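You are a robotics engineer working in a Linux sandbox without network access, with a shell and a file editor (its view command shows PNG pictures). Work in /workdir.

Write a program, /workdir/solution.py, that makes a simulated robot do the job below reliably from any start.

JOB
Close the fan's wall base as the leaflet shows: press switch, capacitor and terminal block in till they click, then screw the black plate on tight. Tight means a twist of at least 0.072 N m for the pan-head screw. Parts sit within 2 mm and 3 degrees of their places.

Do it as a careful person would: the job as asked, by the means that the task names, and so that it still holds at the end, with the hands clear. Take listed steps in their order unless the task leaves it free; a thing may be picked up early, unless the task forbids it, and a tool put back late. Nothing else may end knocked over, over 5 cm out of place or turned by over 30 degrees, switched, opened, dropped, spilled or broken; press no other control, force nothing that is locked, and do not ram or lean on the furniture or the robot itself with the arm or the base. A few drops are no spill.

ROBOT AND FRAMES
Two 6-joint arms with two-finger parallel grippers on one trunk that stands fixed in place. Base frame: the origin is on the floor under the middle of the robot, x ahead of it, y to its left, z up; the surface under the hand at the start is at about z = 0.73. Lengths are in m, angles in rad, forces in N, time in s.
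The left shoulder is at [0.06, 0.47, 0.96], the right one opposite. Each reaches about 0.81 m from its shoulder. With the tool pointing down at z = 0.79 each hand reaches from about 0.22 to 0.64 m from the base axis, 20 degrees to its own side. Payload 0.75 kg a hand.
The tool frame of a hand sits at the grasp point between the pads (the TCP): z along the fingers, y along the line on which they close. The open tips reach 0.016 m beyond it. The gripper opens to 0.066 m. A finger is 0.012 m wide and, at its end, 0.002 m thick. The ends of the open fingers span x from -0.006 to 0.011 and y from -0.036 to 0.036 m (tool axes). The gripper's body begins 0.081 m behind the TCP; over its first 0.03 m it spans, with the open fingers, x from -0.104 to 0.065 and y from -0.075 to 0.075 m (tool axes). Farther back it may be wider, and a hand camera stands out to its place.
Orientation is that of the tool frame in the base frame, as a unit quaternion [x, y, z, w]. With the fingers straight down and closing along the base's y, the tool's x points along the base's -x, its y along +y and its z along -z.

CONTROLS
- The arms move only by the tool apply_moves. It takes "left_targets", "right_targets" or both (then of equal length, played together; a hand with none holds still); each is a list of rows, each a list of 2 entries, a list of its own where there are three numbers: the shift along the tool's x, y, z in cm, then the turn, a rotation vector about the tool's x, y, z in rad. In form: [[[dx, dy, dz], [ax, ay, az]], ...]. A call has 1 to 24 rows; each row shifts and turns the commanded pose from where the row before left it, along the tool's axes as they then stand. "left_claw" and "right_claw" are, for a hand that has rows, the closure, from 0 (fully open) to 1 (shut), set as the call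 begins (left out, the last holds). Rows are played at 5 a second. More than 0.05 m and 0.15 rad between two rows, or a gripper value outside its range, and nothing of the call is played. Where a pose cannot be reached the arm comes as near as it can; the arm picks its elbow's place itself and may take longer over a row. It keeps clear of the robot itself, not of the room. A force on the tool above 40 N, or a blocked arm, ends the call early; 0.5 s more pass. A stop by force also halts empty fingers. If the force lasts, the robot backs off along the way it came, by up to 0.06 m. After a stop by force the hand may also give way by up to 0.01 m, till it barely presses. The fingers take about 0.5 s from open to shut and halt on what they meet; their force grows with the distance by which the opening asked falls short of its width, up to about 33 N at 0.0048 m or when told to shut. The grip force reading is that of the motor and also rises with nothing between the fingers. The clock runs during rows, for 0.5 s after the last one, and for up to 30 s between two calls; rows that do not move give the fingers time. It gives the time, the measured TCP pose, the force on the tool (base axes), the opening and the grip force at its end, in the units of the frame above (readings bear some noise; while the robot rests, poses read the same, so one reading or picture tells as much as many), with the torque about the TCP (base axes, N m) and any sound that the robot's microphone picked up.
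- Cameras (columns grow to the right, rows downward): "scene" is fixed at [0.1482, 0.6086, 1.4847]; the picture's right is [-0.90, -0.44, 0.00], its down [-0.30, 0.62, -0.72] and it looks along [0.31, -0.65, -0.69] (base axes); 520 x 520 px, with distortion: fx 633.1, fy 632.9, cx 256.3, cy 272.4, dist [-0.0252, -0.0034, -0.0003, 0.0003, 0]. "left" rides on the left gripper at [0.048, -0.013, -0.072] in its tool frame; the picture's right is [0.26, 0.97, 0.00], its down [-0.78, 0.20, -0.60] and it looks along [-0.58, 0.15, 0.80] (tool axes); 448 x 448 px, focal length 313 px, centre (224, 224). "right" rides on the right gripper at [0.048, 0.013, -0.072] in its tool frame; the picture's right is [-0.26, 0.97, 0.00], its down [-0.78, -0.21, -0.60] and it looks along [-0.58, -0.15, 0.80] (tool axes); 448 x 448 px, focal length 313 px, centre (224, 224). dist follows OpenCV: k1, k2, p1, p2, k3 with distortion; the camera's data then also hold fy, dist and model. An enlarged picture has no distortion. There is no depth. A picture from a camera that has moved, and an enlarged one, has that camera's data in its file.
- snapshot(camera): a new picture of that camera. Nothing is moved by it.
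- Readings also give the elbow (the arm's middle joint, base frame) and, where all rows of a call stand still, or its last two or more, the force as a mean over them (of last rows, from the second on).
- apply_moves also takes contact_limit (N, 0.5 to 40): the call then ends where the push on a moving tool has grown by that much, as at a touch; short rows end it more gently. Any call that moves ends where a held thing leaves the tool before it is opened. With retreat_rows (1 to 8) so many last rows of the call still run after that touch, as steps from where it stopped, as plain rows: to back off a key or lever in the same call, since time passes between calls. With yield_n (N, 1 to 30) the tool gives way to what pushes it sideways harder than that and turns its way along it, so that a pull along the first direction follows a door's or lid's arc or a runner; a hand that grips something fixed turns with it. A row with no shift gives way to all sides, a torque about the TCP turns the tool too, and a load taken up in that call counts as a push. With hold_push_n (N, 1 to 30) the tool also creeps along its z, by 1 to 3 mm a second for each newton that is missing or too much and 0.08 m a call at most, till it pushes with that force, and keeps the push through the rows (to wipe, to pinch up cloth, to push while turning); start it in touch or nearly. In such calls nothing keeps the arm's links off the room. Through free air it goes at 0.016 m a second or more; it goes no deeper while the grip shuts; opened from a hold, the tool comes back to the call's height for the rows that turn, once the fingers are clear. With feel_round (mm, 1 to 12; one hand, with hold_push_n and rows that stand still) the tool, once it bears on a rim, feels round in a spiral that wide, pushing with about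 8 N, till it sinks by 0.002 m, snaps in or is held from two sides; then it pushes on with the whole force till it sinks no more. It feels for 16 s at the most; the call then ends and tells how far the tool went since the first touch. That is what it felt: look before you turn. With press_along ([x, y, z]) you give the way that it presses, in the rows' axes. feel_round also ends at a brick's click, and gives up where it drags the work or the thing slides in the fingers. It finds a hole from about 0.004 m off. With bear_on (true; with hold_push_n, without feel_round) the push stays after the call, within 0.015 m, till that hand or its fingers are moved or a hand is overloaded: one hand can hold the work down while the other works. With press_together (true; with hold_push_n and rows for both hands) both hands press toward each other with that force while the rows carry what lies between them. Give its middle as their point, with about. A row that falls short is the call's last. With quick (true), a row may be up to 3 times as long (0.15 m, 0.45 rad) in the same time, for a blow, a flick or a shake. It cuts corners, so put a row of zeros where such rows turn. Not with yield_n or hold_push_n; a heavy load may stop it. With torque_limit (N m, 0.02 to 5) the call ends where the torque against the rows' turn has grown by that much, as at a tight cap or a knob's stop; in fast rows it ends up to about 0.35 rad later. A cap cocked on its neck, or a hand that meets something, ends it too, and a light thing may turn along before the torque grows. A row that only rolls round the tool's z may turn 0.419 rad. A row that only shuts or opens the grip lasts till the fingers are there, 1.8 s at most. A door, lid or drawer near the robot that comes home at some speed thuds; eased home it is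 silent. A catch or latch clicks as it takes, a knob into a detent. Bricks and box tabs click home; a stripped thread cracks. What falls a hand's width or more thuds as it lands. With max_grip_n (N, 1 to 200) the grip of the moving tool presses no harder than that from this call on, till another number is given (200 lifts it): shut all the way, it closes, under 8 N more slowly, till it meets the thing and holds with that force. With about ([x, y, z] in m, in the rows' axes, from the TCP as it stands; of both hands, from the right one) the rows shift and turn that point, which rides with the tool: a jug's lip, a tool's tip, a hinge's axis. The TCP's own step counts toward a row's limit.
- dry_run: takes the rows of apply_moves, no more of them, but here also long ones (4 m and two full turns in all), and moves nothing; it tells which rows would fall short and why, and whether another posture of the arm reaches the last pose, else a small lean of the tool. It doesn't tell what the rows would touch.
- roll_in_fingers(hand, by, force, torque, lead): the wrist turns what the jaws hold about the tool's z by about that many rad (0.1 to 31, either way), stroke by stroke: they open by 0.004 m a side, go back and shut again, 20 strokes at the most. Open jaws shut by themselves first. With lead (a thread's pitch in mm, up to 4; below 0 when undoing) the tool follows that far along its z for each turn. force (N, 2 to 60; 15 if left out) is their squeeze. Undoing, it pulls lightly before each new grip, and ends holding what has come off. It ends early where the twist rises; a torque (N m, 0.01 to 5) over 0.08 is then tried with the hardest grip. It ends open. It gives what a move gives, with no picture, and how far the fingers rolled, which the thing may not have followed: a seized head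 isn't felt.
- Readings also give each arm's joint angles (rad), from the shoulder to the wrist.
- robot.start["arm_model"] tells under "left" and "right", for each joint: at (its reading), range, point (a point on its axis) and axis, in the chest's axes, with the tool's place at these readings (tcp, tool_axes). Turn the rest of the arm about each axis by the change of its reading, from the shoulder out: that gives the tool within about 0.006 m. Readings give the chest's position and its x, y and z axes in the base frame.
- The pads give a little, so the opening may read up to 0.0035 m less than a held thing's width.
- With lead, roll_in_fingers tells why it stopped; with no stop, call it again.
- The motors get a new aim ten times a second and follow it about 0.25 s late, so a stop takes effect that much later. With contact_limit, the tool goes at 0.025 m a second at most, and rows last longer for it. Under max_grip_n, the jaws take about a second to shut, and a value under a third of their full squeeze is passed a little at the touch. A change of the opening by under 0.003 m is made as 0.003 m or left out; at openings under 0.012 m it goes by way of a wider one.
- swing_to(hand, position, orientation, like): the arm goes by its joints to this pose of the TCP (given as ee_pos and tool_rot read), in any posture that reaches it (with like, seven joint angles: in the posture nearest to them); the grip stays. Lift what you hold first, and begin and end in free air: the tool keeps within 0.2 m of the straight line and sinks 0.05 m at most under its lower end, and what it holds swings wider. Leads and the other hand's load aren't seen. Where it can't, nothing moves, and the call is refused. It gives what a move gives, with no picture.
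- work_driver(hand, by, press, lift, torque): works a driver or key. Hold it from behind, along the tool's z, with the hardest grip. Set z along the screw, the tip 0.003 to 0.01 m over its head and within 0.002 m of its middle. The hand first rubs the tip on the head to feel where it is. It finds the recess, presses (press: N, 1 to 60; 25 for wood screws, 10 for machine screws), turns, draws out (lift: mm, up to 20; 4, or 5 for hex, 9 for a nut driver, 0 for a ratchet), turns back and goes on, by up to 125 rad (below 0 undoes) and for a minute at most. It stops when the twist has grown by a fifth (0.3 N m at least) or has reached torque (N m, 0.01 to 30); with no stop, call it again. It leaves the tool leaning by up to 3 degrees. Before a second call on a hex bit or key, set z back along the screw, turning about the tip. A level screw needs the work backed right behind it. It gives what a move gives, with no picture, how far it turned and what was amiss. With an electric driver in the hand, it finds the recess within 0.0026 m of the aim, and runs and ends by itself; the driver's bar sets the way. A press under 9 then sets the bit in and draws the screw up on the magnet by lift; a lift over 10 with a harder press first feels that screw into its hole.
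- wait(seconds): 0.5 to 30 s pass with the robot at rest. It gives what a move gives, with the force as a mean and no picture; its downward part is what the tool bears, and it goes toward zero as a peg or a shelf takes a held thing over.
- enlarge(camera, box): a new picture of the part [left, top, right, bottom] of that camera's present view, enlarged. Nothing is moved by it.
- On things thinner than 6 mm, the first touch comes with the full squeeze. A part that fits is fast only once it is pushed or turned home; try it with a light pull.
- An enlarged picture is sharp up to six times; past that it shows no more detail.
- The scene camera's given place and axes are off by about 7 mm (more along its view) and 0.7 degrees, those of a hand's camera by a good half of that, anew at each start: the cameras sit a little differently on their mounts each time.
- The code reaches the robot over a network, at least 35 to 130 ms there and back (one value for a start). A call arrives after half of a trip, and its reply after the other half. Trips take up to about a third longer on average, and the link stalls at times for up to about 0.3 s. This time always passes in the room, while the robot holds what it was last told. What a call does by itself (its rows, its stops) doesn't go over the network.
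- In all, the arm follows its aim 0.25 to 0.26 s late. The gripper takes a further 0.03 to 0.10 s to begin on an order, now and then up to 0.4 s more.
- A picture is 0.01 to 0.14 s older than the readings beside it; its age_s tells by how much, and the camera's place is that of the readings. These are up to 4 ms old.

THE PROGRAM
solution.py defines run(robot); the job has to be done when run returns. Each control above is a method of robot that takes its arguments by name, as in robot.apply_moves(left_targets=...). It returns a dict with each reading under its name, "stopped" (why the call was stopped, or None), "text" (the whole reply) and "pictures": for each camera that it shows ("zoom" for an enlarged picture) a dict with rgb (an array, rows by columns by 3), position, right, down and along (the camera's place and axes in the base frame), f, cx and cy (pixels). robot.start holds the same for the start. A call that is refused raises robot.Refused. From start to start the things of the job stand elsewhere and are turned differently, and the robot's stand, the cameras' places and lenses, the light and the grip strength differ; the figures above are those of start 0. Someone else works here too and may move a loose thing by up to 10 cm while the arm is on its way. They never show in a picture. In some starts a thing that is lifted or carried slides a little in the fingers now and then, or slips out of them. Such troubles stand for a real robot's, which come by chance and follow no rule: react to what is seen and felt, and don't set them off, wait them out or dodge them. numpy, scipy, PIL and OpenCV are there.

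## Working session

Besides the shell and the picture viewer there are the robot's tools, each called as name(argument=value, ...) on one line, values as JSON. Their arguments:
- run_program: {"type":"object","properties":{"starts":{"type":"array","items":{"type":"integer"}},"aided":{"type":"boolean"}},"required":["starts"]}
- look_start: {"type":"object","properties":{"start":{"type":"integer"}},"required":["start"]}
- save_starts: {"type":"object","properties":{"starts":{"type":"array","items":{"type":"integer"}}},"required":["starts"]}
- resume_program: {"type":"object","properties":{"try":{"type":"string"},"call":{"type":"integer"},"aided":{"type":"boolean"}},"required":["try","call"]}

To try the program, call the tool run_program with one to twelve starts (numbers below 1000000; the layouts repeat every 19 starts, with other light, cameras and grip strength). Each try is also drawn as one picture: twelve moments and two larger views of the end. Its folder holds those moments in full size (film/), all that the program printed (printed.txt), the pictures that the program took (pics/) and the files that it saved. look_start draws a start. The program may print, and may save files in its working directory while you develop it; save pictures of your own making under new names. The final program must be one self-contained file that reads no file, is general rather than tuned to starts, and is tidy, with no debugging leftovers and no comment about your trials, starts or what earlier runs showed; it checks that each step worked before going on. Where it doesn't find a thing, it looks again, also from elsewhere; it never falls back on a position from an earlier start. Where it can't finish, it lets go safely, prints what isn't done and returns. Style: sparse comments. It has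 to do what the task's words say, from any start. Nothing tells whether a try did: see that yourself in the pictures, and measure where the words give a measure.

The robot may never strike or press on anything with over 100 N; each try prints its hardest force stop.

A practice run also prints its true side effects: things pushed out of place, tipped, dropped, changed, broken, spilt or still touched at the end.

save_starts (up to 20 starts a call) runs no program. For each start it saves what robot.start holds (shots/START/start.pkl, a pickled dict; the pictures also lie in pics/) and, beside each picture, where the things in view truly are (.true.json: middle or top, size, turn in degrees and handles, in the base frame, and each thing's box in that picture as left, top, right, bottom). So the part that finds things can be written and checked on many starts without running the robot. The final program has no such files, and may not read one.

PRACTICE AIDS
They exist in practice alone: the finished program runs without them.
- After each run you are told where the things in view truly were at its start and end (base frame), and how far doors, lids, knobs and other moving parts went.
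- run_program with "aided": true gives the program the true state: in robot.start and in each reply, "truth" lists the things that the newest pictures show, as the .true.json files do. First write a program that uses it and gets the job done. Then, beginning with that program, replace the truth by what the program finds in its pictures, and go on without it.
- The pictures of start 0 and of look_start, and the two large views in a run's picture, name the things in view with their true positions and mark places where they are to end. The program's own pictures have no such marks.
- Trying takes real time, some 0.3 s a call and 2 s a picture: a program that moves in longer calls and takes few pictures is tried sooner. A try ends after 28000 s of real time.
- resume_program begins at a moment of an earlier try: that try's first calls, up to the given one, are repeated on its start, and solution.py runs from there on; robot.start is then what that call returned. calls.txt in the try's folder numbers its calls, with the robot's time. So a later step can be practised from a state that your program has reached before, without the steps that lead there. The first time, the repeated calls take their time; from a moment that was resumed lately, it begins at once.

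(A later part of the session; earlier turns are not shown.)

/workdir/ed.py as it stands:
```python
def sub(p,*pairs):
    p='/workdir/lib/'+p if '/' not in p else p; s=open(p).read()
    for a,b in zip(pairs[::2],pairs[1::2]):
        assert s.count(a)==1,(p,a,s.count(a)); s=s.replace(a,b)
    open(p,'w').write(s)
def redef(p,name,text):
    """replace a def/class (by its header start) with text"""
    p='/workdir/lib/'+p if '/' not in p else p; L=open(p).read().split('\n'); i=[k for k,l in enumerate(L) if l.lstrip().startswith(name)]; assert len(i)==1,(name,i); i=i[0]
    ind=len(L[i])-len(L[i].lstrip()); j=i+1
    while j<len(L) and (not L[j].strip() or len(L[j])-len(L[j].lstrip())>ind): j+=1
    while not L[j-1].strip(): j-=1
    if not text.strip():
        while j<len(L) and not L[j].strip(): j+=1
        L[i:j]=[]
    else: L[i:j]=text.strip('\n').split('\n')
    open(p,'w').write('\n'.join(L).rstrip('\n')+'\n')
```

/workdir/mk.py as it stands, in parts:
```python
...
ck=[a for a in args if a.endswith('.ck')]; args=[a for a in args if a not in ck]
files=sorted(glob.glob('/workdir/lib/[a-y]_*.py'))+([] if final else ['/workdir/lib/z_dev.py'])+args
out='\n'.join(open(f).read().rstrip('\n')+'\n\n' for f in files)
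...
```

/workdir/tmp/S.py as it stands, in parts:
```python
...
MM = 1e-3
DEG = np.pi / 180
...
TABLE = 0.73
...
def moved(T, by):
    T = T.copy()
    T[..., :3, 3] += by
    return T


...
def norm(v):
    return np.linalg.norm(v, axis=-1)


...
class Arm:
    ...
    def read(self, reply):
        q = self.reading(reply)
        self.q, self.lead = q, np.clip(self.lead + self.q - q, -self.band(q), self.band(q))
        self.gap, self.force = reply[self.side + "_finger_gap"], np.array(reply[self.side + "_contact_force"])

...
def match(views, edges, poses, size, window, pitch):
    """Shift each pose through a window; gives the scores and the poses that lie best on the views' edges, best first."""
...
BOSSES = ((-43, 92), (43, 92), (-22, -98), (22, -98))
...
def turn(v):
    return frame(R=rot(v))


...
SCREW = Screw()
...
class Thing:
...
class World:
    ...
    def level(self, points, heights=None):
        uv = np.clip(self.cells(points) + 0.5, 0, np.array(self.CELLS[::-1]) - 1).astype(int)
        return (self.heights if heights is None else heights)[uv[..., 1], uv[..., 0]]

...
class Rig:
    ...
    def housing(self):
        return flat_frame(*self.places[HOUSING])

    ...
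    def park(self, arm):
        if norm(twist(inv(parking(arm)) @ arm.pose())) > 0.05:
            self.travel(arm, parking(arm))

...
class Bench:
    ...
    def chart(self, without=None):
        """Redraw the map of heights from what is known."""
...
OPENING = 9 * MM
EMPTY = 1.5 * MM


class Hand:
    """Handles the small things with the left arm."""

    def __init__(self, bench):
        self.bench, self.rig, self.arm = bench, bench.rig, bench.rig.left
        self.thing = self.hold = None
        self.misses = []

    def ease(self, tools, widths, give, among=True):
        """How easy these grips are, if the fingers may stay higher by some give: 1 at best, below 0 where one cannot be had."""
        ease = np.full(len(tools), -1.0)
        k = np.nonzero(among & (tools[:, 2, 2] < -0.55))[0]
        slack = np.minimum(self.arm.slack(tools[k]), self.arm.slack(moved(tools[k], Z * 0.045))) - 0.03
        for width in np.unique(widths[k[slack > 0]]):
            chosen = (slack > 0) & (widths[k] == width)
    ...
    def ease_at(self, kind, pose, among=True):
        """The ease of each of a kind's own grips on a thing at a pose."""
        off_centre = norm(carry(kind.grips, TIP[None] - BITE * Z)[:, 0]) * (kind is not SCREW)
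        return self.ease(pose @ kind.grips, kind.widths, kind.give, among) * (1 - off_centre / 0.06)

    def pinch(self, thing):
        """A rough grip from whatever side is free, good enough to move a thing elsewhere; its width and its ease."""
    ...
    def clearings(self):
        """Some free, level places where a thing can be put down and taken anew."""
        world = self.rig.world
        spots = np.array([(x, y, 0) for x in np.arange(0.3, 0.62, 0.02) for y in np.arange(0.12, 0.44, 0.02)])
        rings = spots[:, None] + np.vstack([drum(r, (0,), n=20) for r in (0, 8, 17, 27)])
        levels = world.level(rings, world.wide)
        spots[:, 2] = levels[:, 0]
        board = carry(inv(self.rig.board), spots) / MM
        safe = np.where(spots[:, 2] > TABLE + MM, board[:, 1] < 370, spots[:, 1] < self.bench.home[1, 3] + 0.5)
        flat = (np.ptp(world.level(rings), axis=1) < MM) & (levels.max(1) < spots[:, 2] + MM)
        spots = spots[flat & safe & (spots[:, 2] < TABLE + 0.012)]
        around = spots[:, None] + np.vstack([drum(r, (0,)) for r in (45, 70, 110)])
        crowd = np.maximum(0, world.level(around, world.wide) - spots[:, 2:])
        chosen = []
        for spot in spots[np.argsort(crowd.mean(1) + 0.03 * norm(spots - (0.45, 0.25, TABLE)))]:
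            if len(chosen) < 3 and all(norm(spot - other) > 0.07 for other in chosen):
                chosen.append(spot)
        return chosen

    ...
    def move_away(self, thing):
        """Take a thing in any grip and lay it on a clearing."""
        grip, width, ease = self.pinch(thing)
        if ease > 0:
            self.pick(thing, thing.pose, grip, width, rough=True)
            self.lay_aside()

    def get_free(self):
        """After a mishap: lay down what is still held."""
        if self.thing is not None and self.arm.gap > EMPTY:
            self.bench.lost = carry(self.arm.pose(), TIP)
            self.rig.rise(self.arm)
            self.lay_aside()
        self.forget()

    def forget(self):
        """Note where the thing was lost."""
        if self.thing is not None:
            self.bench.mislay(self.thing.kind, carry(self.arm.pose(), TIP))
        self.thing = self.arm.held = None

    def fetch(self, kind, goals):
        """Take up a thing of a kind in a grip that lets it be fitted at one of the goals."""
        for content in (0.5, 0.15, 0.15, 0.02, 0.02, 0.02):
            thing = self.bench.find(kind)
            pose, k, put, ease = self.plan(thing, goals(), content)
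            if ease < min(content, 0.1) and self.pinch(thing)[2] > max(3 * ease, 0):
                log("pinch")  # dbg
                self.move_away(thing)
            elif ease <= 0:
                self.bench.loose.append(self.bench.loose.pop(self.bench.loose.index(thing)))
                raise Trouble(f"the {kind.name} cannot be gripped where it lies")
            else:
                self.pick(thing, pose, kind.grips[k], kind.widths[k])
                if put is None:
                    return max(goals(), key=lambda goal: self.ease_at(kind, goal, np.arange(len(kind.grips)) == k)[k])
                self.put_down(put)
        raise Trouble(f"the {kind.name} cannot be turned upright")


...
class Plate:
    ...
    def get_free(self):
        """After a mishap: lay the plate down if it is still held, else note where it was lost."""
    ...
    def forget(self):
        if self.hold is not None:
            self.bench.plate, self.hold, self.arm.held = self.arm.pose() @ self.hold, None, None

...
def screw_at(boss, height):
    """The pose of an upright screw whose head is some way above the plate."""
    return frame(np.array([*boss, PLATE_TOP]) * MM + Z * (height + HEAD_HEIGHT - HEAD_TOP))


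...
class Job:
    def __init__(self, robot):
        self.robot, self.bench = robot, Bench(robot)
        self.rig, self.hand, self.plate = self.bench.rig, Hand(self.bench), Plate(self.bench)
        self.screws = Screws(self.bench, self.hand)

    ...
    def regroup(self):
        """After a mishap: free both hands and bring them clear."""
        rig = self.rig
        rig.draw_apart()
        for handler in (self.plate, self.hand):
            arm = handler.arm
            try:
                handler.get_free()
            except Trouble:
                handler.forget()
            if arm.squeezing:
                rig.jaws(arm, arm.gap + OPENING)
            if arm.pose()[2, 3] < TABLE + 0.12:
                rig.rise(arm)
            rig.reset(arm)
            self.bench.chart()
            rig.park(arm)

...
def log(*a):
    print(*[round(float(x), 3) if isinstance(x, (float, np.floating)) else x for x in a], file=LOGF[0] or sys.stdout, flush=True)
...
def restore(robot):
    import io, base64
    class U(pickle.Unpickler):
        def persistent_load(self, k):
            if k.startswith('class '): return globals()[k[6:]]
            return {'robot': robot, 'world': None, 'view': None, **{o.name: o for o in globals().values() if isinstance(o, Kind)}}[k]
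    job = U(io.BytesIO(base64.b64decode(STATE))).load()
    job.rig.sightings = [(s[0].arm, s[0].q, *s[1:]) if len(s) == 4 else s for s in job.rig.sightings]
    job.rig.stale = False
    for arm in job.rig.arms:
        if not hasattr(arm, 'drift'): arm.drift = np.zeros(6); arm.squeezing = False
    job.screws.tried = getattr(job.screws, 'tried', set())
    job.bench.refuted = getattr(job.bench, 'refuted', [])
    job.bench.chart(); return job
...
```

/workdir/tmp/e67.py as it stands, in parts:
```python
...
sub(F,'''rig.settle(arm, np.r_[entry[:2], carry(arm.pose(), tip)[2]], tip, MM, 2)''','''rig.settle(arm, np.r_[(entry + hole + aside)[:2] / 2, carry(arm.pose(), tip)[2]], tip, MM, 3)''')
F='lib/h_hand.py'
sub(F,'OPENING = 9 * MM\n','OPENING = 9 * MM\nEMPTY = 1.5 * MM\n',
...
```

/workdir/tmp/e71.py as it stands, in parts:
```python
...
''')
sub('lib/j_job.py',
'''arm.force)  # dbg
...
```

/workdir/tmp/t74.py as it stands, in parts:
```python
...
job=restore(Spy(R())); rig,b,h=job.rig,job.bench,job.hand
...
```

```bash
cd /workdir && cat lib/d_things.py && sed -n 1,60p lib/i_plate.py && cat lib/b_arm.py | sed -n 1,154p
```

```text
# The things of the job. The housing's frame lies on the table under the middle of its rim, y toward the wide end.

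RIM, BOSS_TOP, SEAT_FLOOR = 62, 57, 30
BOSSES = ((-43, 92), (43, 92), (-22, -98), (22, -98))


def pear(inset, z, n=1):
    """Edges along the housing's outline, inset by some mm."""
    wide, narrow = np.array([0, 60.5, z]), np.array([0, -84.5, z])
    slant = np.arcsin(24 / 145)
    right, left, R, r = heading(-slant), heading(np.pi + slant), 68 - inset, 44 - inset
    return np.vstack([arc(wide, R, 30 * n, -slant, np.pi + slant), line(wide + R * left, narrow + r * left, 18 * n),
                      arc(narrow, r, 18 * n, np.pi + slant, 2 * np.pi - slant),
                      line(narrow + r * right, wide + R * right, 18 * n)])


SHELL = np.vstack([pear(0, RIM)[:, :3], pear(2, 19)[:, :3]])


def open_housing_edges(filled):
    edges = [pear(0, RIM, 2)]
    for x, y in BOSSES:
        edges += [arc(np.array([x, y, BOSS_TOP]), 6.5, 16), reverse(arc(np.array([x, y, BOSS_TOP]), 4, 14))]
    for y, offset in ((60.5, 11.5), (6, 12.5), (-48, 14.5))[filled:]:
        edges += [reverse(oblong(0, y + side * offset, SEAT_FLOOR, 3, 3, 3)) for side in (-1, 1)]
    return np.vstack(edges)


def find_shell(view, expected, spread, unsure):
    """A rough pose of the housing from its outline."""
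    turns = np.arange(-2.5, 2.6, 0.25 if spread[5, 5] > 0.01 else 0.5) * min(np.sqrt(spread[5, 5]), 0.15)
    lifts = np.arange(-2, 3) * min(np.sqrt(spread[2, 2]), 0.012)
    guess = expected
    for window in (min(3 * unsure + 0.01, 0.2), 0.012):
        poses = [flat_frame(*guess[:2, 3], yaw_of(expected) + a, TABLE + z) for a in turns for z in lifts]
        guess = match_level(view, [SHELL], "grey", poses, RIM * MM, window)
    return fit(lambda v, T: [("grey", *silhouette(v, T, [SHELL]))], [view], expected, spread, np.array([7, 5, 3]) * MM, guess)[0]


BOARD_TOP, STRIP_TOP, STAND_TOP = 9, 19, 29
PLANK = box((-95, 95), (-445, 415), (0, BOARD_TOP))
STRIP = box((-18, 8), (182.5, 327.5), (BOARD_TOP, STRIP_TOP))
STAND = box((42, 68), (177, 203), (BOARD_TOP, STAND_TOP))
STAND_HOLE = np.array([55, 190, STAND_TOP])


def board_edges(view, T):
    """The board's upper edges that face away from the camera, and the holes in its fixtures."""
    rim = oblong(0, -15, BOARD_TOP, 95, 430, 70)
    rim = rim[(np.cross(Z, rim[:, 3:]) * (carry(inv(T), view.pose[:3, 3]) - rim[:, :3])).sum(1) > 0]
    holes = [arc(np.array([-5, 195 + 40 * i, STRIP_TOP]), 2.6, 10) for i in range(4)] + [arc(STAND_HOLE, 3.9, 12)]
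    return [("light", rim[abs(rim[:, 1]) > 0.15]), ("dark", np.vstack(holes))]


HOLES = [drum(3, (STRIP_TOP,), -5, 195 + 40 * i) for i in range(4)] + [drum(4, (STAND_TOP,), *STAND_HOLE[:2])]
DRIVER = [box((-66, -58), (186, 290), (14, 24)), box((-79, -45), (286, 395), (BOARD_TOP, 40))]
FIXTURES = [PLANK, STRIP, STAND, *DRIVER, box((-86, -38), (330, 370), (15,)), box((-11, 11), (128, 142), (39,)),
            *(drum(13, (39,), side * x, y) for side in (-1, 1) for x, y in ((72, 60), (46, -103)))]
INSIDE = [pear(0, 24)[:, :3], box((-14, 14), (-150, -128), (55,)), *(drum(6.5, (BOSS_TOP,), *boss) for boss in BOSSES),
          box((-21, 21), (39, 82), (38,)), box((-12, 12), (-72, 28), (38,))]


PLATE_TOP = 60
HANGER = box((-15, 15), (-15, 35), (PLATE_TOP, 75))
LID = [np.vstack([pear(3.5, z)[:, :3] for z in (BOSS_TOP, PLATE_TOP)]), HANGER]
LID_EDGES = [("dark", pear(3.5, PLATE_TOP, 2)), ("light", oblong(0, 80, 60.3, 15, 28, 12))]
CLOSED_EDGES = [("light", pear(0, RIM, 2)), ("dark", pear(3.1, RIM - 1.2, 2)), LID_EDGES[1]]
# The plate, which the right arm handles. Its frame is the housing's once it is in place.

PLATE_MIDDLE = Z * PLATE_TOP * MM
LEANS = np.arange(-45, 46, 5) * DEG


def plate_edges(view, T):
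    return [("dark", silhouette(view, T, LID, 5 * MM * view.scale(carry(T, PLATE_MIDDLE)))[0]), LID_EDGES[1]]


def far_plate_edges(view, T):
    """The edges of a plate in the housing that the rim does not hide."""
    edge = LID_EDGES[0][1]
    away = (np.cross(Z, edge[:, 3:]) * unit(carry(inv(T), view.pose[:3, 3]) - edge[:, :3])).sum(1) > 0.15
    return [("dark", edge[away]), LID_EDGES[1]]


def fit_plate(views, T, sigmas, widest, edges=plate_edges):
    """Fit the plate, whose spread is given about its middle."""
    lever = np.eye(6)
    lever[:3, 3:] = np.cross(PLATE_MIDDLE, np.eye(3)).T
    return fit(edges, views, T, lever @ np.diag(sigmas) ** 2 @ lever.T, np.geomspace(widest, 0.7 * MM, 8))


def grips_across(spot, across):
    """Tool poses with the fingertips at a spot given in mm, closing along a level direction, at many leans."""
    return np.array([frame(np.array(spot) * MM, leaning(across + np.pi / 2, lean, roll)) @ frame(-TIP)
                     for lean in LEANS for roll in (0, np.pi)])


class Plate:
    def __init__(self, bench):
        self.bench, self.rig, self.arm = bench, bench.rig, bench.rig.right
        self.hold = None

    def spot(self, near):
        """Look for the plate about a place."""
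        shot = self.rig.look(self.arm, near, 0.3)
        view = shot.whole()
        poses = [flat_frame(*near[:2], yaw, near[2] - PLATE_TOP * MM) for yaw in np.arange(0, 360, 5) * DEG]
        guess = match_level(view, LID[:1], "dark", poses, PLATE_TOP * MM, 0.12, 3 * MM)
        fits = [fit_plate([view], guess, (0.005, 0.005, 0.003 * k, 0.03 * k, 0.03 * k, 0.05), (5 + 3 * k) * MM) for k in (1, 5)]
        pose, _, share = max(fits, key=lambda result: result[2])
        keep(self.rig, shot, "plate", pose=pose)  # dbg
        log("plate spot", twist(pose), "share %.2f" % share)  # dbg
        return pose if share > 0.5 else None

    def locate(self):
        rig, bench = self.rig, self.bench
        places = [carry(rig.board, (x, y, 0.012)) for x, y in ((-0.03, -0.28), (-0.1, -0.22), (0.06, -0.3), (-0.08, -0.38))]
        places += list(carry(rig.housing, ((0, 0, 0.064), (0, -0.15, 0.04), (-0.12, -0.05, 0.02), (0.12, -0.05, 0.02))))
        if bench.plate is not None:
            middle = carry(bench.plate, PLATE_MIDDLE)
            bench.plate = None
            bench.chart()
            places.insert(0, np.r_[middle[:2], min(middle[2], rig.world.level(middle + drum(55, (0,))).max() + 3 * MM)])
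        for place in places:
            pose = self.spot(place)
            if pose is not None:
                middle, sigmas = carry(pose, PLATE_MIDDLE), np.array((0.005, 0.005, 0.008, 0.08, 0.08, 0.03))
# The arms

LOW = np.array([-3.054, -1.815, 0.42, -3.054, 0.25, -3.054])
HIGH = np.array([3.054, 1.2217, 3.1067, 3.054, 2.199, 3.054])
STIFFNESS = np.array([200, 360, 330, 105, 100, 25.0])
SAG = np.array([0, 2.8, 3.0, 9.5, 9.8, 18]) * 1e-3
STICTION = np.array([5.3, 7, 9, 2.5, 2.2, 4.5]) * 1e-3
CREEP = np.array([0.04, 0.025, 0.06, 0.1, 0.06, 0.025])
UPPER_ARM, FOREARM, HAND = np.array([0.05955, 0, 0.3]), 0.3, 0.1997
MOUNTS = {"left": (0.0483, -0.0128, -0.0729, -0.5440, -0.4187, 1.2639),
          "right": (0.0483, 0.0128, -0.0726, -0.4487, -0.5825, 1.7595)}
WIDEST = 0.066
LIMB_POINTS = 9
TIP = np.array([3.7, 0, 15.4]) * MM
DOWN = np.diag([-1.0, 1, -1])


def leaning(toward, lean, roll=0.0):
    """Tool axes: pointing down, leaning toward a heading, rolled about the fingers."""
    return rot(Z * toward) @ rot(-Y * lean) @ DOWN @ rot(Z * roll)


class Arm:
    """Kinematics and servo model of one arm. Its joint vectors are the motors' readings."""

    def __init__(self, side, start):
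        self.side = side
        self.sign = -1.0 if side == "left" else 1.0
        self.shoulder = np.array(start["chest position"]) + (0.06, -0.47 * self.sign, 0)
        self.mount = from_twist(np.array(MOUNTS[side]))
        self.errors = np.r_[np.zeros(13), 0.2 * self.sign, 0, -3.3 * self.sign, -0.8, 0, 0] * 1e-3
        self.white, self.f = np.ones(3, np.float32), start["pictures"][side]["f"]
        self.drift, self.lead = np.zeros(6), np.zeros(6)
        self.held, self.squeezing, self.lens_match = None, False, 0.0
        self.q = self.reading(start)
        self.command = self.q.copy()
        self.read(start)

    def chain(self, q):
        """Joint axes, points on them and the tool's pose."""
        R, p = np.eye(3), self.shoulder
        axes, points = [], []
        links = (0 * Z, UPPER_ARM, FOREARM * Z, 0 * Z, 0 * Z, HAND * Z)
        for a, axis, link in zip(q, (self.sign * Z, Y, Y, self.sign * Z, Y, self.sign * Z), links):
            axes.append(R @ axis)
            points.append(p)
            R = R @ rot(axis * a)
            p = p + R @ link
        return np.array(axes), np.array(points), frame(p, R)

    def jacobian(self, q, point=(0, 0, 0)):
        axes, points, T = self.chain(q)
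        return np.c_[np.cross(axes, carry(T, point) - points), axes].T

    def weight(self, q):
        """Gravity's torque on each joint."""
        axes, p, T = self.chain(q)
        mass = np.array([0, 0.79, 0.32, 0.41, 0.115, 0.6])
        centres = np.array([p[0], p[1] + 0.68 * (p[2] - p[1]), p[2] + 0.35 * (p[3] - p[2]), p[2] + 0.84 * (p[3] - p[2]),
                            p[3] + 0.047 * T[:3, 2], carry(T, (-0.022, 0, -0.09))])
        moment = np.cumsum((mass[:, None] * centres)[::-1], 0)[::-1] - np.cumsum(mass[::-1])[::-1, None] * p
        return -9.81 * (moment[:, 1] * axes[:, 0] - moment[:, 0] * axes[:, 1])

    def solve(self, T):
        """True joint angles for one or many poses, NaN beyond reach."""
        R = T[..., :3, :3]
        w = T[..., :3, 3] - HAND * R[..., 2] - self.shoulder - self.errors[18] * Z
        a, b, crank = norm(UPPER_ARM), FOREARM, np.arctan2(UPPER_ARM[0], UPPER_ARM[2])
        cosine = ((w ** 2).sum(-1) - a * a - b * b) / (2 * a * b)
        bend = np.arccos(np.where(abs(cosine) <= 1, cosine, np.nan))
        pan = np.arctan2(w[..., 1], w[..., 0])
        rise = np.arctan2(norm(w[..., :2]), w[..., 2]) - np.arctan2(b * np.sin(bend), a + b * np.cos(bend))
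        pitch = rise + bend
        along = np.stack([np.cos(pan) * np.sin(pitch), np.sin(pan) * np.sin(pitch), np.cos(pitch)], -1)
        across = np.stack([-np.sin(pan), np.cos(pan), 0 * pan], -1)
        M = np.stack([np.cross(across, along), across, along], -2) @ R
        return np.stack([self.sign * pan, rise - crank, bend + crank, self.sign * np.arctan2(M[..., 1, 2], M[..., 0, 2]),
                         np.arccos(np.clip(M[..., 2, 2], -1, 1)), self.sign * np.arctan2(M[..., 2, 1], -M[..., 2, 0])], -1)

    def slack(self, T):
        """How far the poses lie from the nearest joint limit; negative beyond reach."""
        q = self.solve(T) - self.errors[:6]
        return np.nan_to_num(np.minimum(q - LOW, HIGH - q).min(-1), nan=-1.0)

    def joints(self, T):
        if self.slack(T) < 0:
            raise Trouble(f"a place is beyond the {self.side} arm's reach")
        q = self.solve(T)
        return q - self.errors[:6] - self.errors[6:12] * self.weight(q - self.errors[:6])

    def pose(self, q=None, errors=None):
        """Where the tool truly is at these readings."""
        q = self.q if q is None else q
        e = self.errors if errors is None else errors
        return moved(self.chain(q + e[:6] + e[6:12] * self.weight(q))[2], e[18] * Z)

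    def limbs(self, q):
        """Points along the middle of the forearm and the wrist."""
        _, p, T = self.chain(q + self.errors[:6])
        return np.vstack([np.linspace(p[2], p[3], LIMB_POINTS - 2), p[3] + np.outer([0.04, 0.08], T[:3, 2])])

    def lens(self, errors=None):
        return moved(from_twist((self.errors if errors is None else errors)[12:18]) @ moved(self.mount, -TIP), TIP)

    def reading(self, reply):
        """The coarse joint readings, sharpened with the tool's reading."""
        q = np.delete(reply[self.side + "_joint angles"], 2)
        T = self.chain(q)[2]
        turn = (Rotation.from_quat(reply[self.side + "_tool_rot"]) * Rotation.from_matrix(T[:3, :3].T)).as_rotvec()
        weights = np.repeat([8, 0.5], 3)
        miss = np.r_[reply[self.side + "_ee_pos"] - T[:3, 3], turn] * weights
        J = self.jacobian(q) * weights[:, None]
        return q + np.linalg.solve(J.T @ J + np.eye(6), J.T @ miss)

    def read(self, reply):
        q = self.reading(reply)
        self.q, self.lead = q, np.clip(self.lead + self.q - q, -self.band(q), self.band(q))
        self.gap, self.force = reply[self.side + "_finger_gap"], np.array(reply[self.side + "_contact_force"])

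    def band(self, q):
        """How far a command leads each joint before friction lets it move."""
        return STICTION + np.array([0, 0.9e-3, 0, 0, 0, 0]) * abs(self.weight(q))

    def aim(self, q, way=0):
        """The command under which the joints come to rest at q, each arriving the given way."""
        return q - SAG * self.weight(q) + way * self.band(q) + self.drift

    def bearing(self, q, force, point):
        """The command under which a point of the tool, held up at q, bears on with about a force."""
        give = self.jacobian(q, point)[:3].T @ force / STIFFNESS
        return self.aim(q, np.sign(give) * np.minimum(abs(give) / 0.002, 1)) + give

    def rows_to(self, command):
        """How many rows it takes to get to a command."""
        if np.array_equal(command[:5], self.command[:5]):
            return 1 + int(abs(command[5] - self.command[5]) / 0.4)
        step = twist(inv(self.chain(self.command)[2]) @ self.chain(command)[2])
        return 1 + int(max(norm(step[:3]) / 0.04, norm(step[3:]) / 0.12))

    def shift_for(self, step, point):
        """The plain shift of the command that carries a point of the tool by a small step."""
        slope, J, band = np.linalg.inv(self.jacobian(self.command))[:, :3], self.jacobian(self.q, point), self.band(self.q)
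        best = step
        for pitch in (1.2, 0.4, 0.12):
            shifts = best + pitch * MM * np.array(list(itertools.product(range(-7, 8), repeat=3)))
            lead = self.lead + shifts @ slope.T
            going = (lead - (1 - CREEP) * np.clip(lead, -band, band)) @ J.T
            cost = norm(going[:, :3] - step) + 0.012 * norm(going[:, 3:]) + 0.03 * norm(shifts - step)
            best = shifts[cost.argmin()]
        return best

    def learn(self, share):
        """After a free move: note how far the command has drifted from the servo model."""
        self.drift = np.clip(self.drift + share * (self.command - self.lead - self.aim(self.q)), -0.04, 0.04)
```

View /workdir/runs/070_start119/film.png

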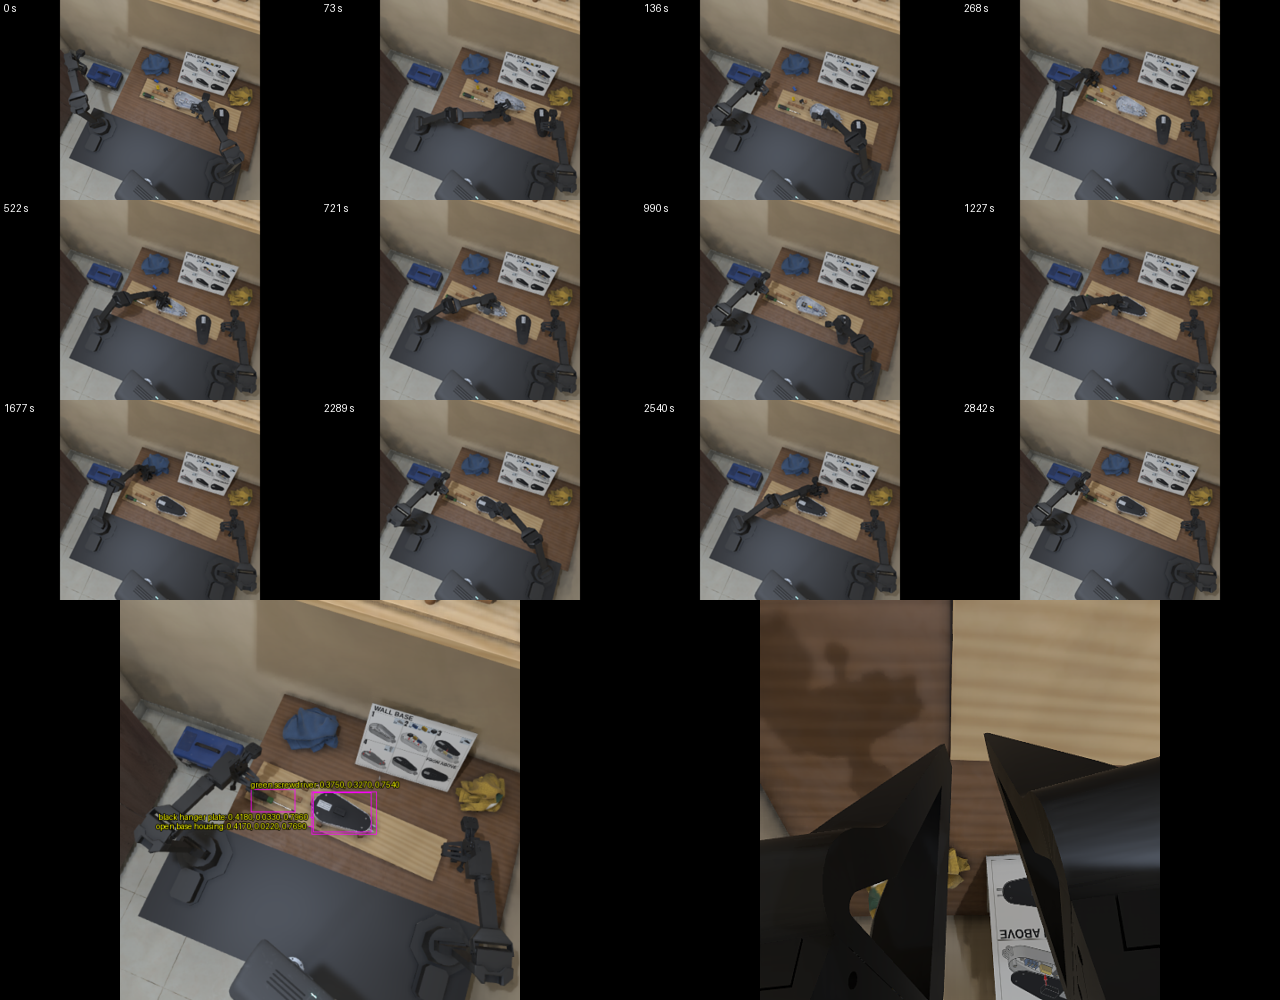

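```bash
cd /workdir && grep -a -l "left the tool\|has slipped" runs/0[4-7]*/out.txt runs/0[4-7]*/printed.txt 2>/dev/null | head -50; echo; for f in $(grep -a -l "left the tool\|has slipped" runs/0[5-7]*/out.txt 2>/dev/null); do echo "== $f"; grep -a -B40 "TROUBLE.*\(left the tool\|has slipped\)" $f | grep -a "^plan\|^pinch\|^grip\|TROUBLE\|^lay aside" | cut -c1-200; done
```

```text
runs/043_start4/out.txt
runs/048_start4/out.txt
runs/054_start0/out.txt
runs/054_start2/out.txt
runs/057_start2/out.txt
runs/057_start3/out.txt
runs/057_start8/out.txt
runs/058_start13/out.txt
runs/058_start16/out.txt
runs/058_start18/out.txt
runs/058_start6/out.txt
runs/068_start109/out.txt
runs/068_start40/out.txt
runs/054_start0/printed.txt
runs/054_start2/printed.txt
runs/057_start2/printed.txt
runs/057_start3/printed.txt
runs/057_start8/printed.txt
runs/058_start18/printed.txt
runs/058_start6/printed.txt
runs/068_start40/printed.txt
runs/070_start119/printed.txt
runs/070_start121/printed.txt

== runs/054_start0/out.txt
plan screw direct -1.00 chosen 0.48 here 1.00 last 1.00 lean 17 [0.56 0.26 0.73 0.   1.98 2.44]
grip 7.8 of 9.0 [-0.1   0.08  1.05]
TROUBLE fastening screw 1 : a move was stopped: stopped in row 4 (left hand): the held thing left the tool; the commanded pose is now the measured one call 1094 
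== runs/054_start2/out.txt
plan screw direct -1.00 chosen 0.48 here 1.00 last 0.99 lean 40 [0.5  0.3  0.74 1.75 0.   0.  ]
grip 7.4 of 9.0 [-0.04 -0.41  1.11]
TROUBLE fastening screw 4 : a move was stopped: stopped in row 4 (left hand): the held thing left the tool; the commanded pose is now the measured one call 2298 
plan screw direct -1.00 chosen 0.48 here 1.00 last 0.99 lean 40 [0.5  0.3  0.74 1.75 0.   0.  ]
grip 7.4 of 9.0 [-0.07 -0.06  1.29]
TROUBLE fastening screw 4 : a move was stopped: stopped in row 4 (left hand): the held thing left the tool; the commanded pose is now the measured one call 2643 
plan screw direct -1.00 chosen 0.48 here 1.00 last 0.99 lean 40 [0.5  0.3  0.74 1.75 0.   0.  ]
grip 0.0 of 9.0 [-1.79 -4.06  1.76]
TROUBLE fastening screw 4 : the fingers did not close on the screw call 3630 
plan screw direct -1.00 chosen 0.48 here 1.00 last 0.99 lean 32 [0.5  0.3  0.74 1.75 0.   0.  ]
grip 7.4 of 9.0 [-0.28  0.06  0.7 ]
TROUBLE fastening screw 4 : a move was stopped: stopped in row 6 (left hand): the held thing left the tool; the commanded pose is now the measured one call 3697 
== runs/057_start2/out.txt
TROUBLE laying the plate on : the plate does not go in between the rim call 550 
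TROUBLE laying the plate on : a move was stopped: stopped in row 8 (right hand): the held thing left the tool; the commanded pose is now the measured one call 586 
== runs/057_start3/out.txt
plan screw direct -1.00 chosen 0.48 here 1.00 last 1.00 lean 7 [0.48 0.28 0.74 1.36 0.   0.  ]
grip 7.9 of 9.0 [ 0.58 -0.45  0.73]
plan screw direct 0.96 chosen 0.96 here 1.00 last 1.00 lean 38 None
grip 7.9 of 9.0 [ 0.21 -0.9   1.38]
TROUBLE fastening screw 2 : the screw has slipped call 926 
== runs/057_start8/out.txt
grip 15.2 of 16.2 [1.24 1.03 1.58]
plan screw direct 0.95 chosen 0.95 here 1.00 last 0.99 lean 28 None
grip 7.7 of 9.0 [-1.46  1.6   1.18]
TROUBLE fastening screw 4 : the screw has slipped call 1934 
== runs/058_start13/out.txt
== runs/058_start16/out.txt
== runs/058_start18/out.txt
plan screw direct -0.15 chosen 0.35 here 0.70 last 1.00 lean 17 [0.48 0.28 0.74 1.36 0.   0.  ]
grip 7.6 of 9.0 [ 1.07 -0.87  0.16]
TROUBLE fastening screw 1 : a move was stopped: stopped in row 22 (left hand): the held thing left the tool; the commanded pose is now the measured one call 551 
== runs/058_start6/out.txt
grip 7.7 of 9.0 [-0.56  0.55 -0.06]
TROUBLE fastening screw 1 : a move was stopped: stopped in row 5 (left hand): the held thing left the tool; the commanded pose is now the measured one call 678 
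== runs/068_start109/out.txt
== runs/068_start40/out.txt
plan screw direct -1.00 chosen -0.20 here -1.00 last 1.00 lean 167 [0.52 0.38 0.74 1.36 0.   0.  ]
pinch
grip 2.9 of 17.0 [-0.31  0.29  0.59]
lay aside [ 0.51  0.39  0.76  0.89  2.21 -0.38] 0.873
TROUBLE fastening screw 1 : a move was stopped: stopped in row 16 (left hand): the held thing left the tool; the commanded pose is now the measured one call 538 
```

```bash
cd /workdir && cat tmp/t74.py tmp/t76.py; ls runs | tail -50; cat runs/*/out.txt | grep -a "^plan screw" | awk '{print $12}' | sort -n | uniq -c
```

```text
import pickle,base64,time,numpy as np
import S
from S import *
class R:
    start=pickle.load(open('../shots/14/start.pkl','rb'))
    class Refused(Exception): pass
S.STATE=base64.b64encode(open('../runs/068_start109/s09.ck','rb').read())
job=restore(Spy(R())); rig,b,h=job.rig,job.bench,job.hand
K=pickle.load(open('../runs/068_start109/log.pkl','rb'))
d=[k for k in K if k['tag']=='close'][-1]
rig.places[:]=d['places']; print(rig.places, b.home[:3,3], [(t.place*1000).round() for t in b.loose])
t=Thing(SCREW,d['pose']); b.loose=[t]; b.chart(t)
print(carry(inv(rig.board),t.place)*1000, carry(inv(rig.board),carry(t.pose,SCREW.corners))[:,0].min()*1000)
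print('pinch',h.pinch(t)[1:])
tools=t.pose@SCREW.grips
k=np.nonzero(tools[:,2,2]<-.55)[0]
e,r=rig.world.rooms(tools[k],0.018); print(np.c_[e*1000,r*1000,rig.left.slack(tools[k])].T)
for a in (0,10,20,30):
  for aside in (0,.3,.6,.8,-.3,-.6,-.8):
    A=(90-4+a)*DEG
    corners = carry(t.pose, t.kind.corners) - t.place
    span=corners@heading(A); spot=heading(A)*(span.max()+span.min())/2+heading(A+np.pi/2)*aside*SCREW.reach-Z*MM
    g=grips_round(heading(A),Z,np.ptp(span),[t.place+spot]); T=np.array([x[0] for x in g]); W=np.array([x[1] for x in g])
    print(a,aside,'%.2f'%h.ease(T,W,SCREW.give).max(),end=' | ')
  print()
exec(open('t74.py').read().split("t=Thing")[0])
def chart(end,foot=150,heap=150):
    world=World(); home=b.home
    for z in range(20, 290, 20): world.add(carry(home, box((foot + 0.33 * (z - 20), 400), (-300, end), (z,))))
    for ys, (x, z) in itertools.product(((290, 540), (-560, -270)), ((0, 20), (15, 45), (35, 65))): world.add(carry(home, box((heap + x, 400), ys, (z,))))
    for c in FIXTURES: world.add(carry(rig.board,c))
    for c in INSIDE+LID: world.add(carry(rig.housing,c))
    world.ground=world.heights.copy(); rig.world=world.finish()
for x,y in ((653,95),(620,95),(653,140),(680,140),(620,60)):
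    chart(min(240,y+93-20))
    out=[]
    for yaw in range(0,360,45):
        P=moved(turn(Z*yaw*DEG)@turn(X*78*DEG),np.array([x*MM,y*MM,TABLE+.0035]))
        t=Thing(SCREW,P); out.append((round(h.ease_at(SCREW,P).max(),2),round(h.pinch(t)[2],2)))
    print(x,y,[(float(a),float(c)) for a,c in out])
064_start101
064_start102
064_start103
064_start104
064_start105
064_start106
064_start107
064_start108
064_start109
064_start110
064_start111
065_start107
066_start107
067_start100
067_start101
067_start102
067_start103
067_start104
067_start105
067_start106
067_start108
067_start109
067_start110
067_start111
067_start25
068_start100
068_start105
068_start107
068_start109
068_start38
068_start39
068_start40
068_start41
068_start42
068_start46
068_start55
068_start56
069_start109
070_start112
070_start113
070_start114
070_start115
070_start116
070_start117
070_start118
070_start119
070_start120
070_start121
070_start122
070_start123
      3 1
      6 2
      3 3
      2 4
      3 5
      7 7
      9 8
      4 9
      1 10
      1 11
     13 12
      5 13
      2 14
      2 15
      2 16
     10 17
      1 19
      5 20
      7 22
      9 23
      1 24
      3 25
      6 27
      6 28
      1 29
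      1 30
     11 32
     33 33
     23 37
    157 38
      4 40
      4 42
      3 43
      1 44
      2 47
      1 48
      2 52
      9 90
      1 165
      1 166
      7 167
     28 168
```

```bash
cd /workdir && cat > tmp/e75.py <<'EOF'
from ed import *
H='lib/h_hand.py'
sub(H,'''    """Handles the small things with the left arm."""

    def __init__(self, bench):
        self.bench, self.rig, self.arm = bench, bench.rig, bench.rig.left
        self.thing = self.hold = None
''','''    """Handles the small things with one arm. A helper brings what that arm cannot grip."""

    def __init__(self, bench, arm, helper=None):
        self.bench, self.rig, self.arm, self.helper = bench, bench.rig, arm, helper
        self.thing = self.hold = None
''')
sub(H,'''EMPTY = 1.5 * MM
''','''EMPTY = 1.5 * MM
YARDS = {"left": ((0.3, 0.62), (0.12, 0.44), (0.45, 0.25)), "right": ((0.26, 0.58), (-0.1, 0.16), (0.3, 0.04))}
''')
sub(H,'''        """Some free, level places where a thing can be put down and taken anew."""
        world = self.rig.world
        spots = np.array([(x, y, 0) for x in np.arange(0.3, 0.62, 0.02) for y in np.arange(0.12, 0.44, 0.02)])
''','''        """Some free, level places where a thing can be put down, for the left hand to take it anew."""
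        world, (xs, ys, best) = self.rig.world, YARDS[self.arm.side]
        spots = np.array([(x, y, 0) for x in np.arange(*xs, 0.02) for y in np.arange(*ys, 0.02)])
''')
sub(H,"norm(spots - (0.45, 0.25, TABLE))","norm(spots - (*best, TABLE))")
sub(H,'''            elif ease <= 0:
''','''            elif ease <= 0 and self.helper.pinch(thing)[2] > 0:
                log("helper")  # dbg
                self.rig.park(self.arm)
                self.helper.move_away(thing)
                self.rig.park(self.helper.arm)
            elif ease <= 0:
''')
J='lib/j_job.py'
sub(J,'''        self.rig, self.hand, self.plate = self.bench.rig, Hand(self.bench), Plate(self.bench)
''','''        self.rig, self.plate = self.bench.rig, Plate(self.bench)
        self.hand = Hand(self.bench, self.rig.left, Hand(self.bench, self.rig.right))
''')
sub(J,'''        for handler in (self.plate, self.hand):
            arm = handler.arm
            try:
                handler.get_free()
            except Trouble:
                handler.forget()
''','''        for arm, handlers in ((rig.right, (self.plate, self.hand.helper)), (rig.left, (self.hand,))):
            for handler in handlers:
                try:
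                    handler.get_free()
                except Trouble:
                    handler.forget()
''')
sub('lib/z_dev.py',"    job.screws.tried =","    if not hasattr(job.hand, 'helper'): job.hand.helper = Hand(job.bench, job.rig.right)\n    job.screws.tried =")
EOF
cp -r lib lib_bak_071pre; PYTHONPATH=. python tmp/e75.py && OUT=tmp/S.py python mk.py && cd tmp && cat > t81.py <<'EOF'
exec(open('t74.py').read().split("t=Thing")[0])
b.loose=[]; b.chart()
H=h.helper
print('clearings',np.array(H.clearings())*1000)
goals=[rig.housing@screw_at(BOSSES[3],6*MM)@s for s in SCREW.spins]
for x in np.arange(.24,.6,.02):
    row=[]
    for y in np.arange(-.12,.2,.04):
        z=rig.world.level(np.array([x,y,0.]))
        e=[]
        for yaw in (0,70,140,210):
            P=moved(turn(Z*yaw*DEG)@turn(X*78*DEG),np.array([x,y,z+.0035])); t=Thing(SCREW,P)
            e.append((max(h.ease_at(SCREW,P).max(),h.pinch(t)[2]),H.pinch(t)[2]))
        e=np.array(e).min(0); row.append('%2d %4.1f/%4.1f'%((z-TABLE)*1000,*e))
    print('%.2f'%x,' | '.join(row))
EOF
time python t81.py
```

```text
Still running in the background as job /tmp/bash_jobs.1000/fbec9b9bf100 (pid 11974).
```

```bash
cd /tmp/bash_jobs.1000/fbec9b9bf100; cat rc 2>/dev/null; cat stdout stderr; uptime; nproc
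```

```text
0
[[ 0.42  0.03 -0.07]
 [ 0.42  0.03 -0.06]] [ 0.45 -0.09  0.73] [array([556.,  98., 735.]), array([606., 251., 761.]), array([515., 159., 744.])]
clearings [[280.  40. 730.]
 [280. 140. 730.]
 [280. -40. 730.]]
0.24  0  0.6/ 1.0 |  0  1.0/ 1.0 |  0  1.0/ 1.0 |  0  1.0/ 1.0 |  0  1.0/ 1.0 |  0  1.0/ 1.0 |  0  1.0/ 0.6 |  0  1.0/ 0.2
0.26  0  1.0/ 1.0 |  0  0.8/ 1.0 |  0  1.0/ 1.0 |  0  1.0/ 1.0 |  0  1.0/ 1.0 |  0  1.0/ 1.0 |  0  1.0/ 1.0 |  0  1.0/ 0.6
0.28  0  1.0/ 1.0 |  0  1.0/ 1.0 |  0  1.0/ 1.0 |  0  1.0/ 1.0 |  0  1.0/ 1.0 |  0  1.0/ 0.9 |  0  1.0/ 1.0 |  0  1.0/ 0.7
0.30  0  0.7/ 1.0 |  0  1.0/ 1.0 |  0  1.0/ 1.0 |  0  1.0/ 1.0 |  0  1.0/ 1.0 |  0  1.0/ 1.0 |  0  1.0/ 1.0 |  0  1.0/ 0.5
0.32  9  1.0/ 1.0 |  9  1.0/ 1.0 |  9  0.9/ 1.0 |  0 -0.0/-0.0 |  0  1.0/ 1.0 |  0  1.0/ 0.5 |  0  1.0/ 0.3 |  0  1.0/ 0.2
0.34  9  0.7/ 1.0 |  9  1.0/ 1.0 |  9  1.0/ 0.9 |  9  1.0/ 1.0 |  9  1.0/ 1.0 |  9  0.7/ 0.7 |  9  1.0/-1.0 |  9  1.0/ 0.2
0.36  9  0.2/ 1.0 | 38  0.7/ 0.9 |  9  0.4/ 0.4 |  9  0.5/ 0.5 | 61  1.0/ 1.0 | 60  1.0/ 1.0 |  9 -1.0/-1.0 |  9  1.0/-1.0
0.38  9 -1.0/ 0.9 | 61  0.9/ 1.0 | 60  1.0/ 0.9 | 60  1.0/ 1.0 | 60  1.0/ 1.0 | 60  1.0/ 0.9 | 60  0.9/ 0.5 |  9  1.0/-1.0
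0.40  9 -1.0/ 0.7 | 60  0.9/ 0.9 | 60  1.0/ 1.0 | 60  1.0/ 1.0 | 60  1.0/ 1.0 | 60  1.0/ 0.8 | 60  1.0/ 0.4 |  9 -0.0/-1.0
0.42  9 -1.0/ 1.0 | 60  1.0/ 1.0 | 60  1.0/ 1.0 | 60  1.0/ 1.0 | 74  1.0/ 1.0 | 60  1.0/ 0.6 | 60  1.0/ 0.7 | 61  1.0/ 0.6
0.44  9 -1.0/ 1.0 | 60  0.7/ 0.9 | 60  1.0/ 1.0 | 60  1.0/ 1.0 | 60  1.0/-1.0 | 60  0.7/ 0.9 | 60  1.0/ 0.4 |  9 -1.0/-1.0
0.46  9 -1.0/ 1.0 | 38 -1.0/ 1.0 | 61  1.0/ 1.0 | 60  1.0/ 0.9 | 60  1.0/ 0.7 | 60  1.0/ 0.7 | 60  0.9/ 0.4 |  9  1.0/-1.0
0.48  9 -1.0/ 1.0 |  9 -1.0/ 0.8 |  9 -1.0/-1.0 |  9 -1.0/-1.0 | 61  1.0/ 1.0 | 60  1.0/ 0.3 | 60  1.0/-1.0 |  9  1.0/-1.0
0.50  9 -1.0/ 1.0 |  9 -1.0/ 0.9 |  9 -1.0/ 0.2 |  9 -1.0/-1.0 |  9 -1.0/-1.0 | 38  1.0/-1.0 |  9  0.1/-1.0 |  9  1.0/-1.0
0.52  0 -1.0/ 1.0 |  0 -1.0/ 1.0 |  0 -1.0/-0.4 |  0 -1.0/-1.0 |  0 -1.0/-1.0 |  0 -1.0/-1.0 |  9  0.8/-1.0 |  9  0.9/-1.0
0.54  0 -1.0/ 1.0 |  0 -1.0/ 1.0 |  0 -1.0/ 1.0 |  0 -1.0/-0.1 |  0 -1.0/-1.0 |  0  0.3/-1.0 |  0  0.7/-1.0 |  0  0.9/-1.0
0.56  0 -1.0/ 1.0 |  0 -1.0/ 0.4 |  0 -1.0/-0.2 |  0 -1.0/-1.0 |  0 -0.2/-1.0 |  0 -0.4/-1.0 |  0  1.0/-1.0 |  0  1.0/-1.0
0.58 39 -1.0/ 1.0 | 39 -1.0/ 1.0 | 39 -1.0/ 0.6 | 39  0.1/ 0.1 | 39  0.9/-1.0 | 39  1.0/-1.0 | 39  1.0/-1.0 |  0  1.0/-1.0

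real	13m38.437s
user	13m28.344s
sys	0m0.207s
 21:49:24 up 1 day,  8:11,  0 users,  load average: 0.16, 0.67, 0.57
2
```

```bash
cd /workdir && cat > tmp/t82.py <<'EOF'
import glob,re,numpy as np
np.set_printoptions(suppress=True,precision=1,linewidth=200)
R=[]
for f in sorted(glob.glob('runs/0[56]*/out.txt')):
    for l in open(f,errors='ignore'):
        m=re.match(r'TWIST (\w+) .* idle (\S+) after \[(.*?)\] \[(.*?)\]',l)
        if m:
            a=np.array(m[3].split(),float); t=np.array(m[4].split(),float)
            if len(t)>=4: R.append((m[1]=='left',float(m[2])*1000,a.mean(),a.std(ddof=1),t.mean(),t.std(ddof=1),t.max(),len(t),a[:2].mean(),a[2:].mean()))
R=np.array(R); print(len(R))
for s in (0,1):
    r=R[R[:,0]==s]
    print('left' if s else 'right',len(r))
    for n,v in (('idle',r[:,1]),('after',r[:,2]),('after sd',r[:,3]),('stroke',r[:,4]),('stroke sd',r[:,5]),('max-idle',r[:,6]-r[:,1]),('mean-idle',r[:,4]-r[:,1]),('mean-after',r[:,4]-r[:,2]),('mean-both',r[:,4]-(r[:,1]+2*r[:,2])/3),('max-after',r[:,6]-r[:,2]),('n',r[:,7])):
        print('  %-10s mean %.1f sd %.1f'%(n,v.mean(),v.std()),np.percentile(v,(0,5,25,50,75,95,100)))
EOF
python tmp/t82.py
```

```text
46
right 22
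  idle       mean 108.2 sd 16.0 [ 63.   87.3 100.8 108.5 116.2 132.6 142. ]
  after      mean 108.1 sd 15.9 [ 79.1  83.8 102.4 108.8 113.9 127.7 149.4]
  after sd   mean 12.2 sd 5.8 [ 3.7  4.2  8.  10.8 14.8 20.5 29.1]
  stroke     mean 202.7 sd 14.0 [178.3 179.4 191.9 203.1 212.3 221.  230.6]
  stroke sd  mean 19.5 sd 7.3 [ 8.3 10.3 13.7 18.  24.1 32.9 35.2]
  max-idle   mean 118.7 sd 29.0 [ 77.   81.7  98.  112.9 127.9 168.7 187.3]
  mean-idle  mean 94.4 sd 20.5 [ 61.4  66.8  79.2  90.6 100.  132.3 138.8]
  mean-after mean 94.6 sd 23.9 [ 37.   52.   81.1  96.3 116.1 120.2 131.2]
  mean-both  mean 94.5 sd 21.0 [ 45.1  57.1  81.8  95.6 106.8 124.5 128.4]
  max-after  mean 118.8 sd 30.2 [ 57.1  63.3 101.  123.8 135.1 168.5 176.1]
  n          mean 5.0 sd 0.4 [4. 4. 5. 5. 5. 5. 6.]
left 24
  idle       mean 96.1 sd 18.9 [ 69.   73.2  80.5  92.  109.5 129.8 141. ]
  after      mean 97.1 sd 20.1 [ 59.   68.2  81.6  96.7 111.6 129.9 134.5]
  after sd   mean 15.5 sd 7.1 [ 4.4  5.9 10.5 14.1 19.  28.2 31.9]
  stroke     mean 190.7 sd 16.6 [161.7 168.6 175.1 194.8 204.2 215.  219.4]
  stroke sd  mean 14.7 sd 5.1 [ 7.2  8.2 10.7 14.7 17.4 22.  27.8]
  max-idle   mean 112.2 sd 21.9 [ 74.1  77.9 101.1 110.1 120.5 156.1 159.1]
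  mean-idle  mean 94.6 sd 21.0 [ 50.4  62.8  83.5  91.2 105.4 132.8 142.9]
  mean-after mean 93.7 sd 18.5 [ 60.2  64.7  81.6  95.8 102.1 126.6 135.5]
  mean-both  mean 94.0 sd 16.9 [ 57.   64.6  84.7  93.9 104.1 120.6 124.8]
  max-after  mean 111.3 sd 19.6 [ 76.4  86.4  95.6 110.6 125.2 140.7 152.3]
  n          mean 4.8 sd 0.6 [4.  4.  4.8 5.  5.  5.8 6. ]
```

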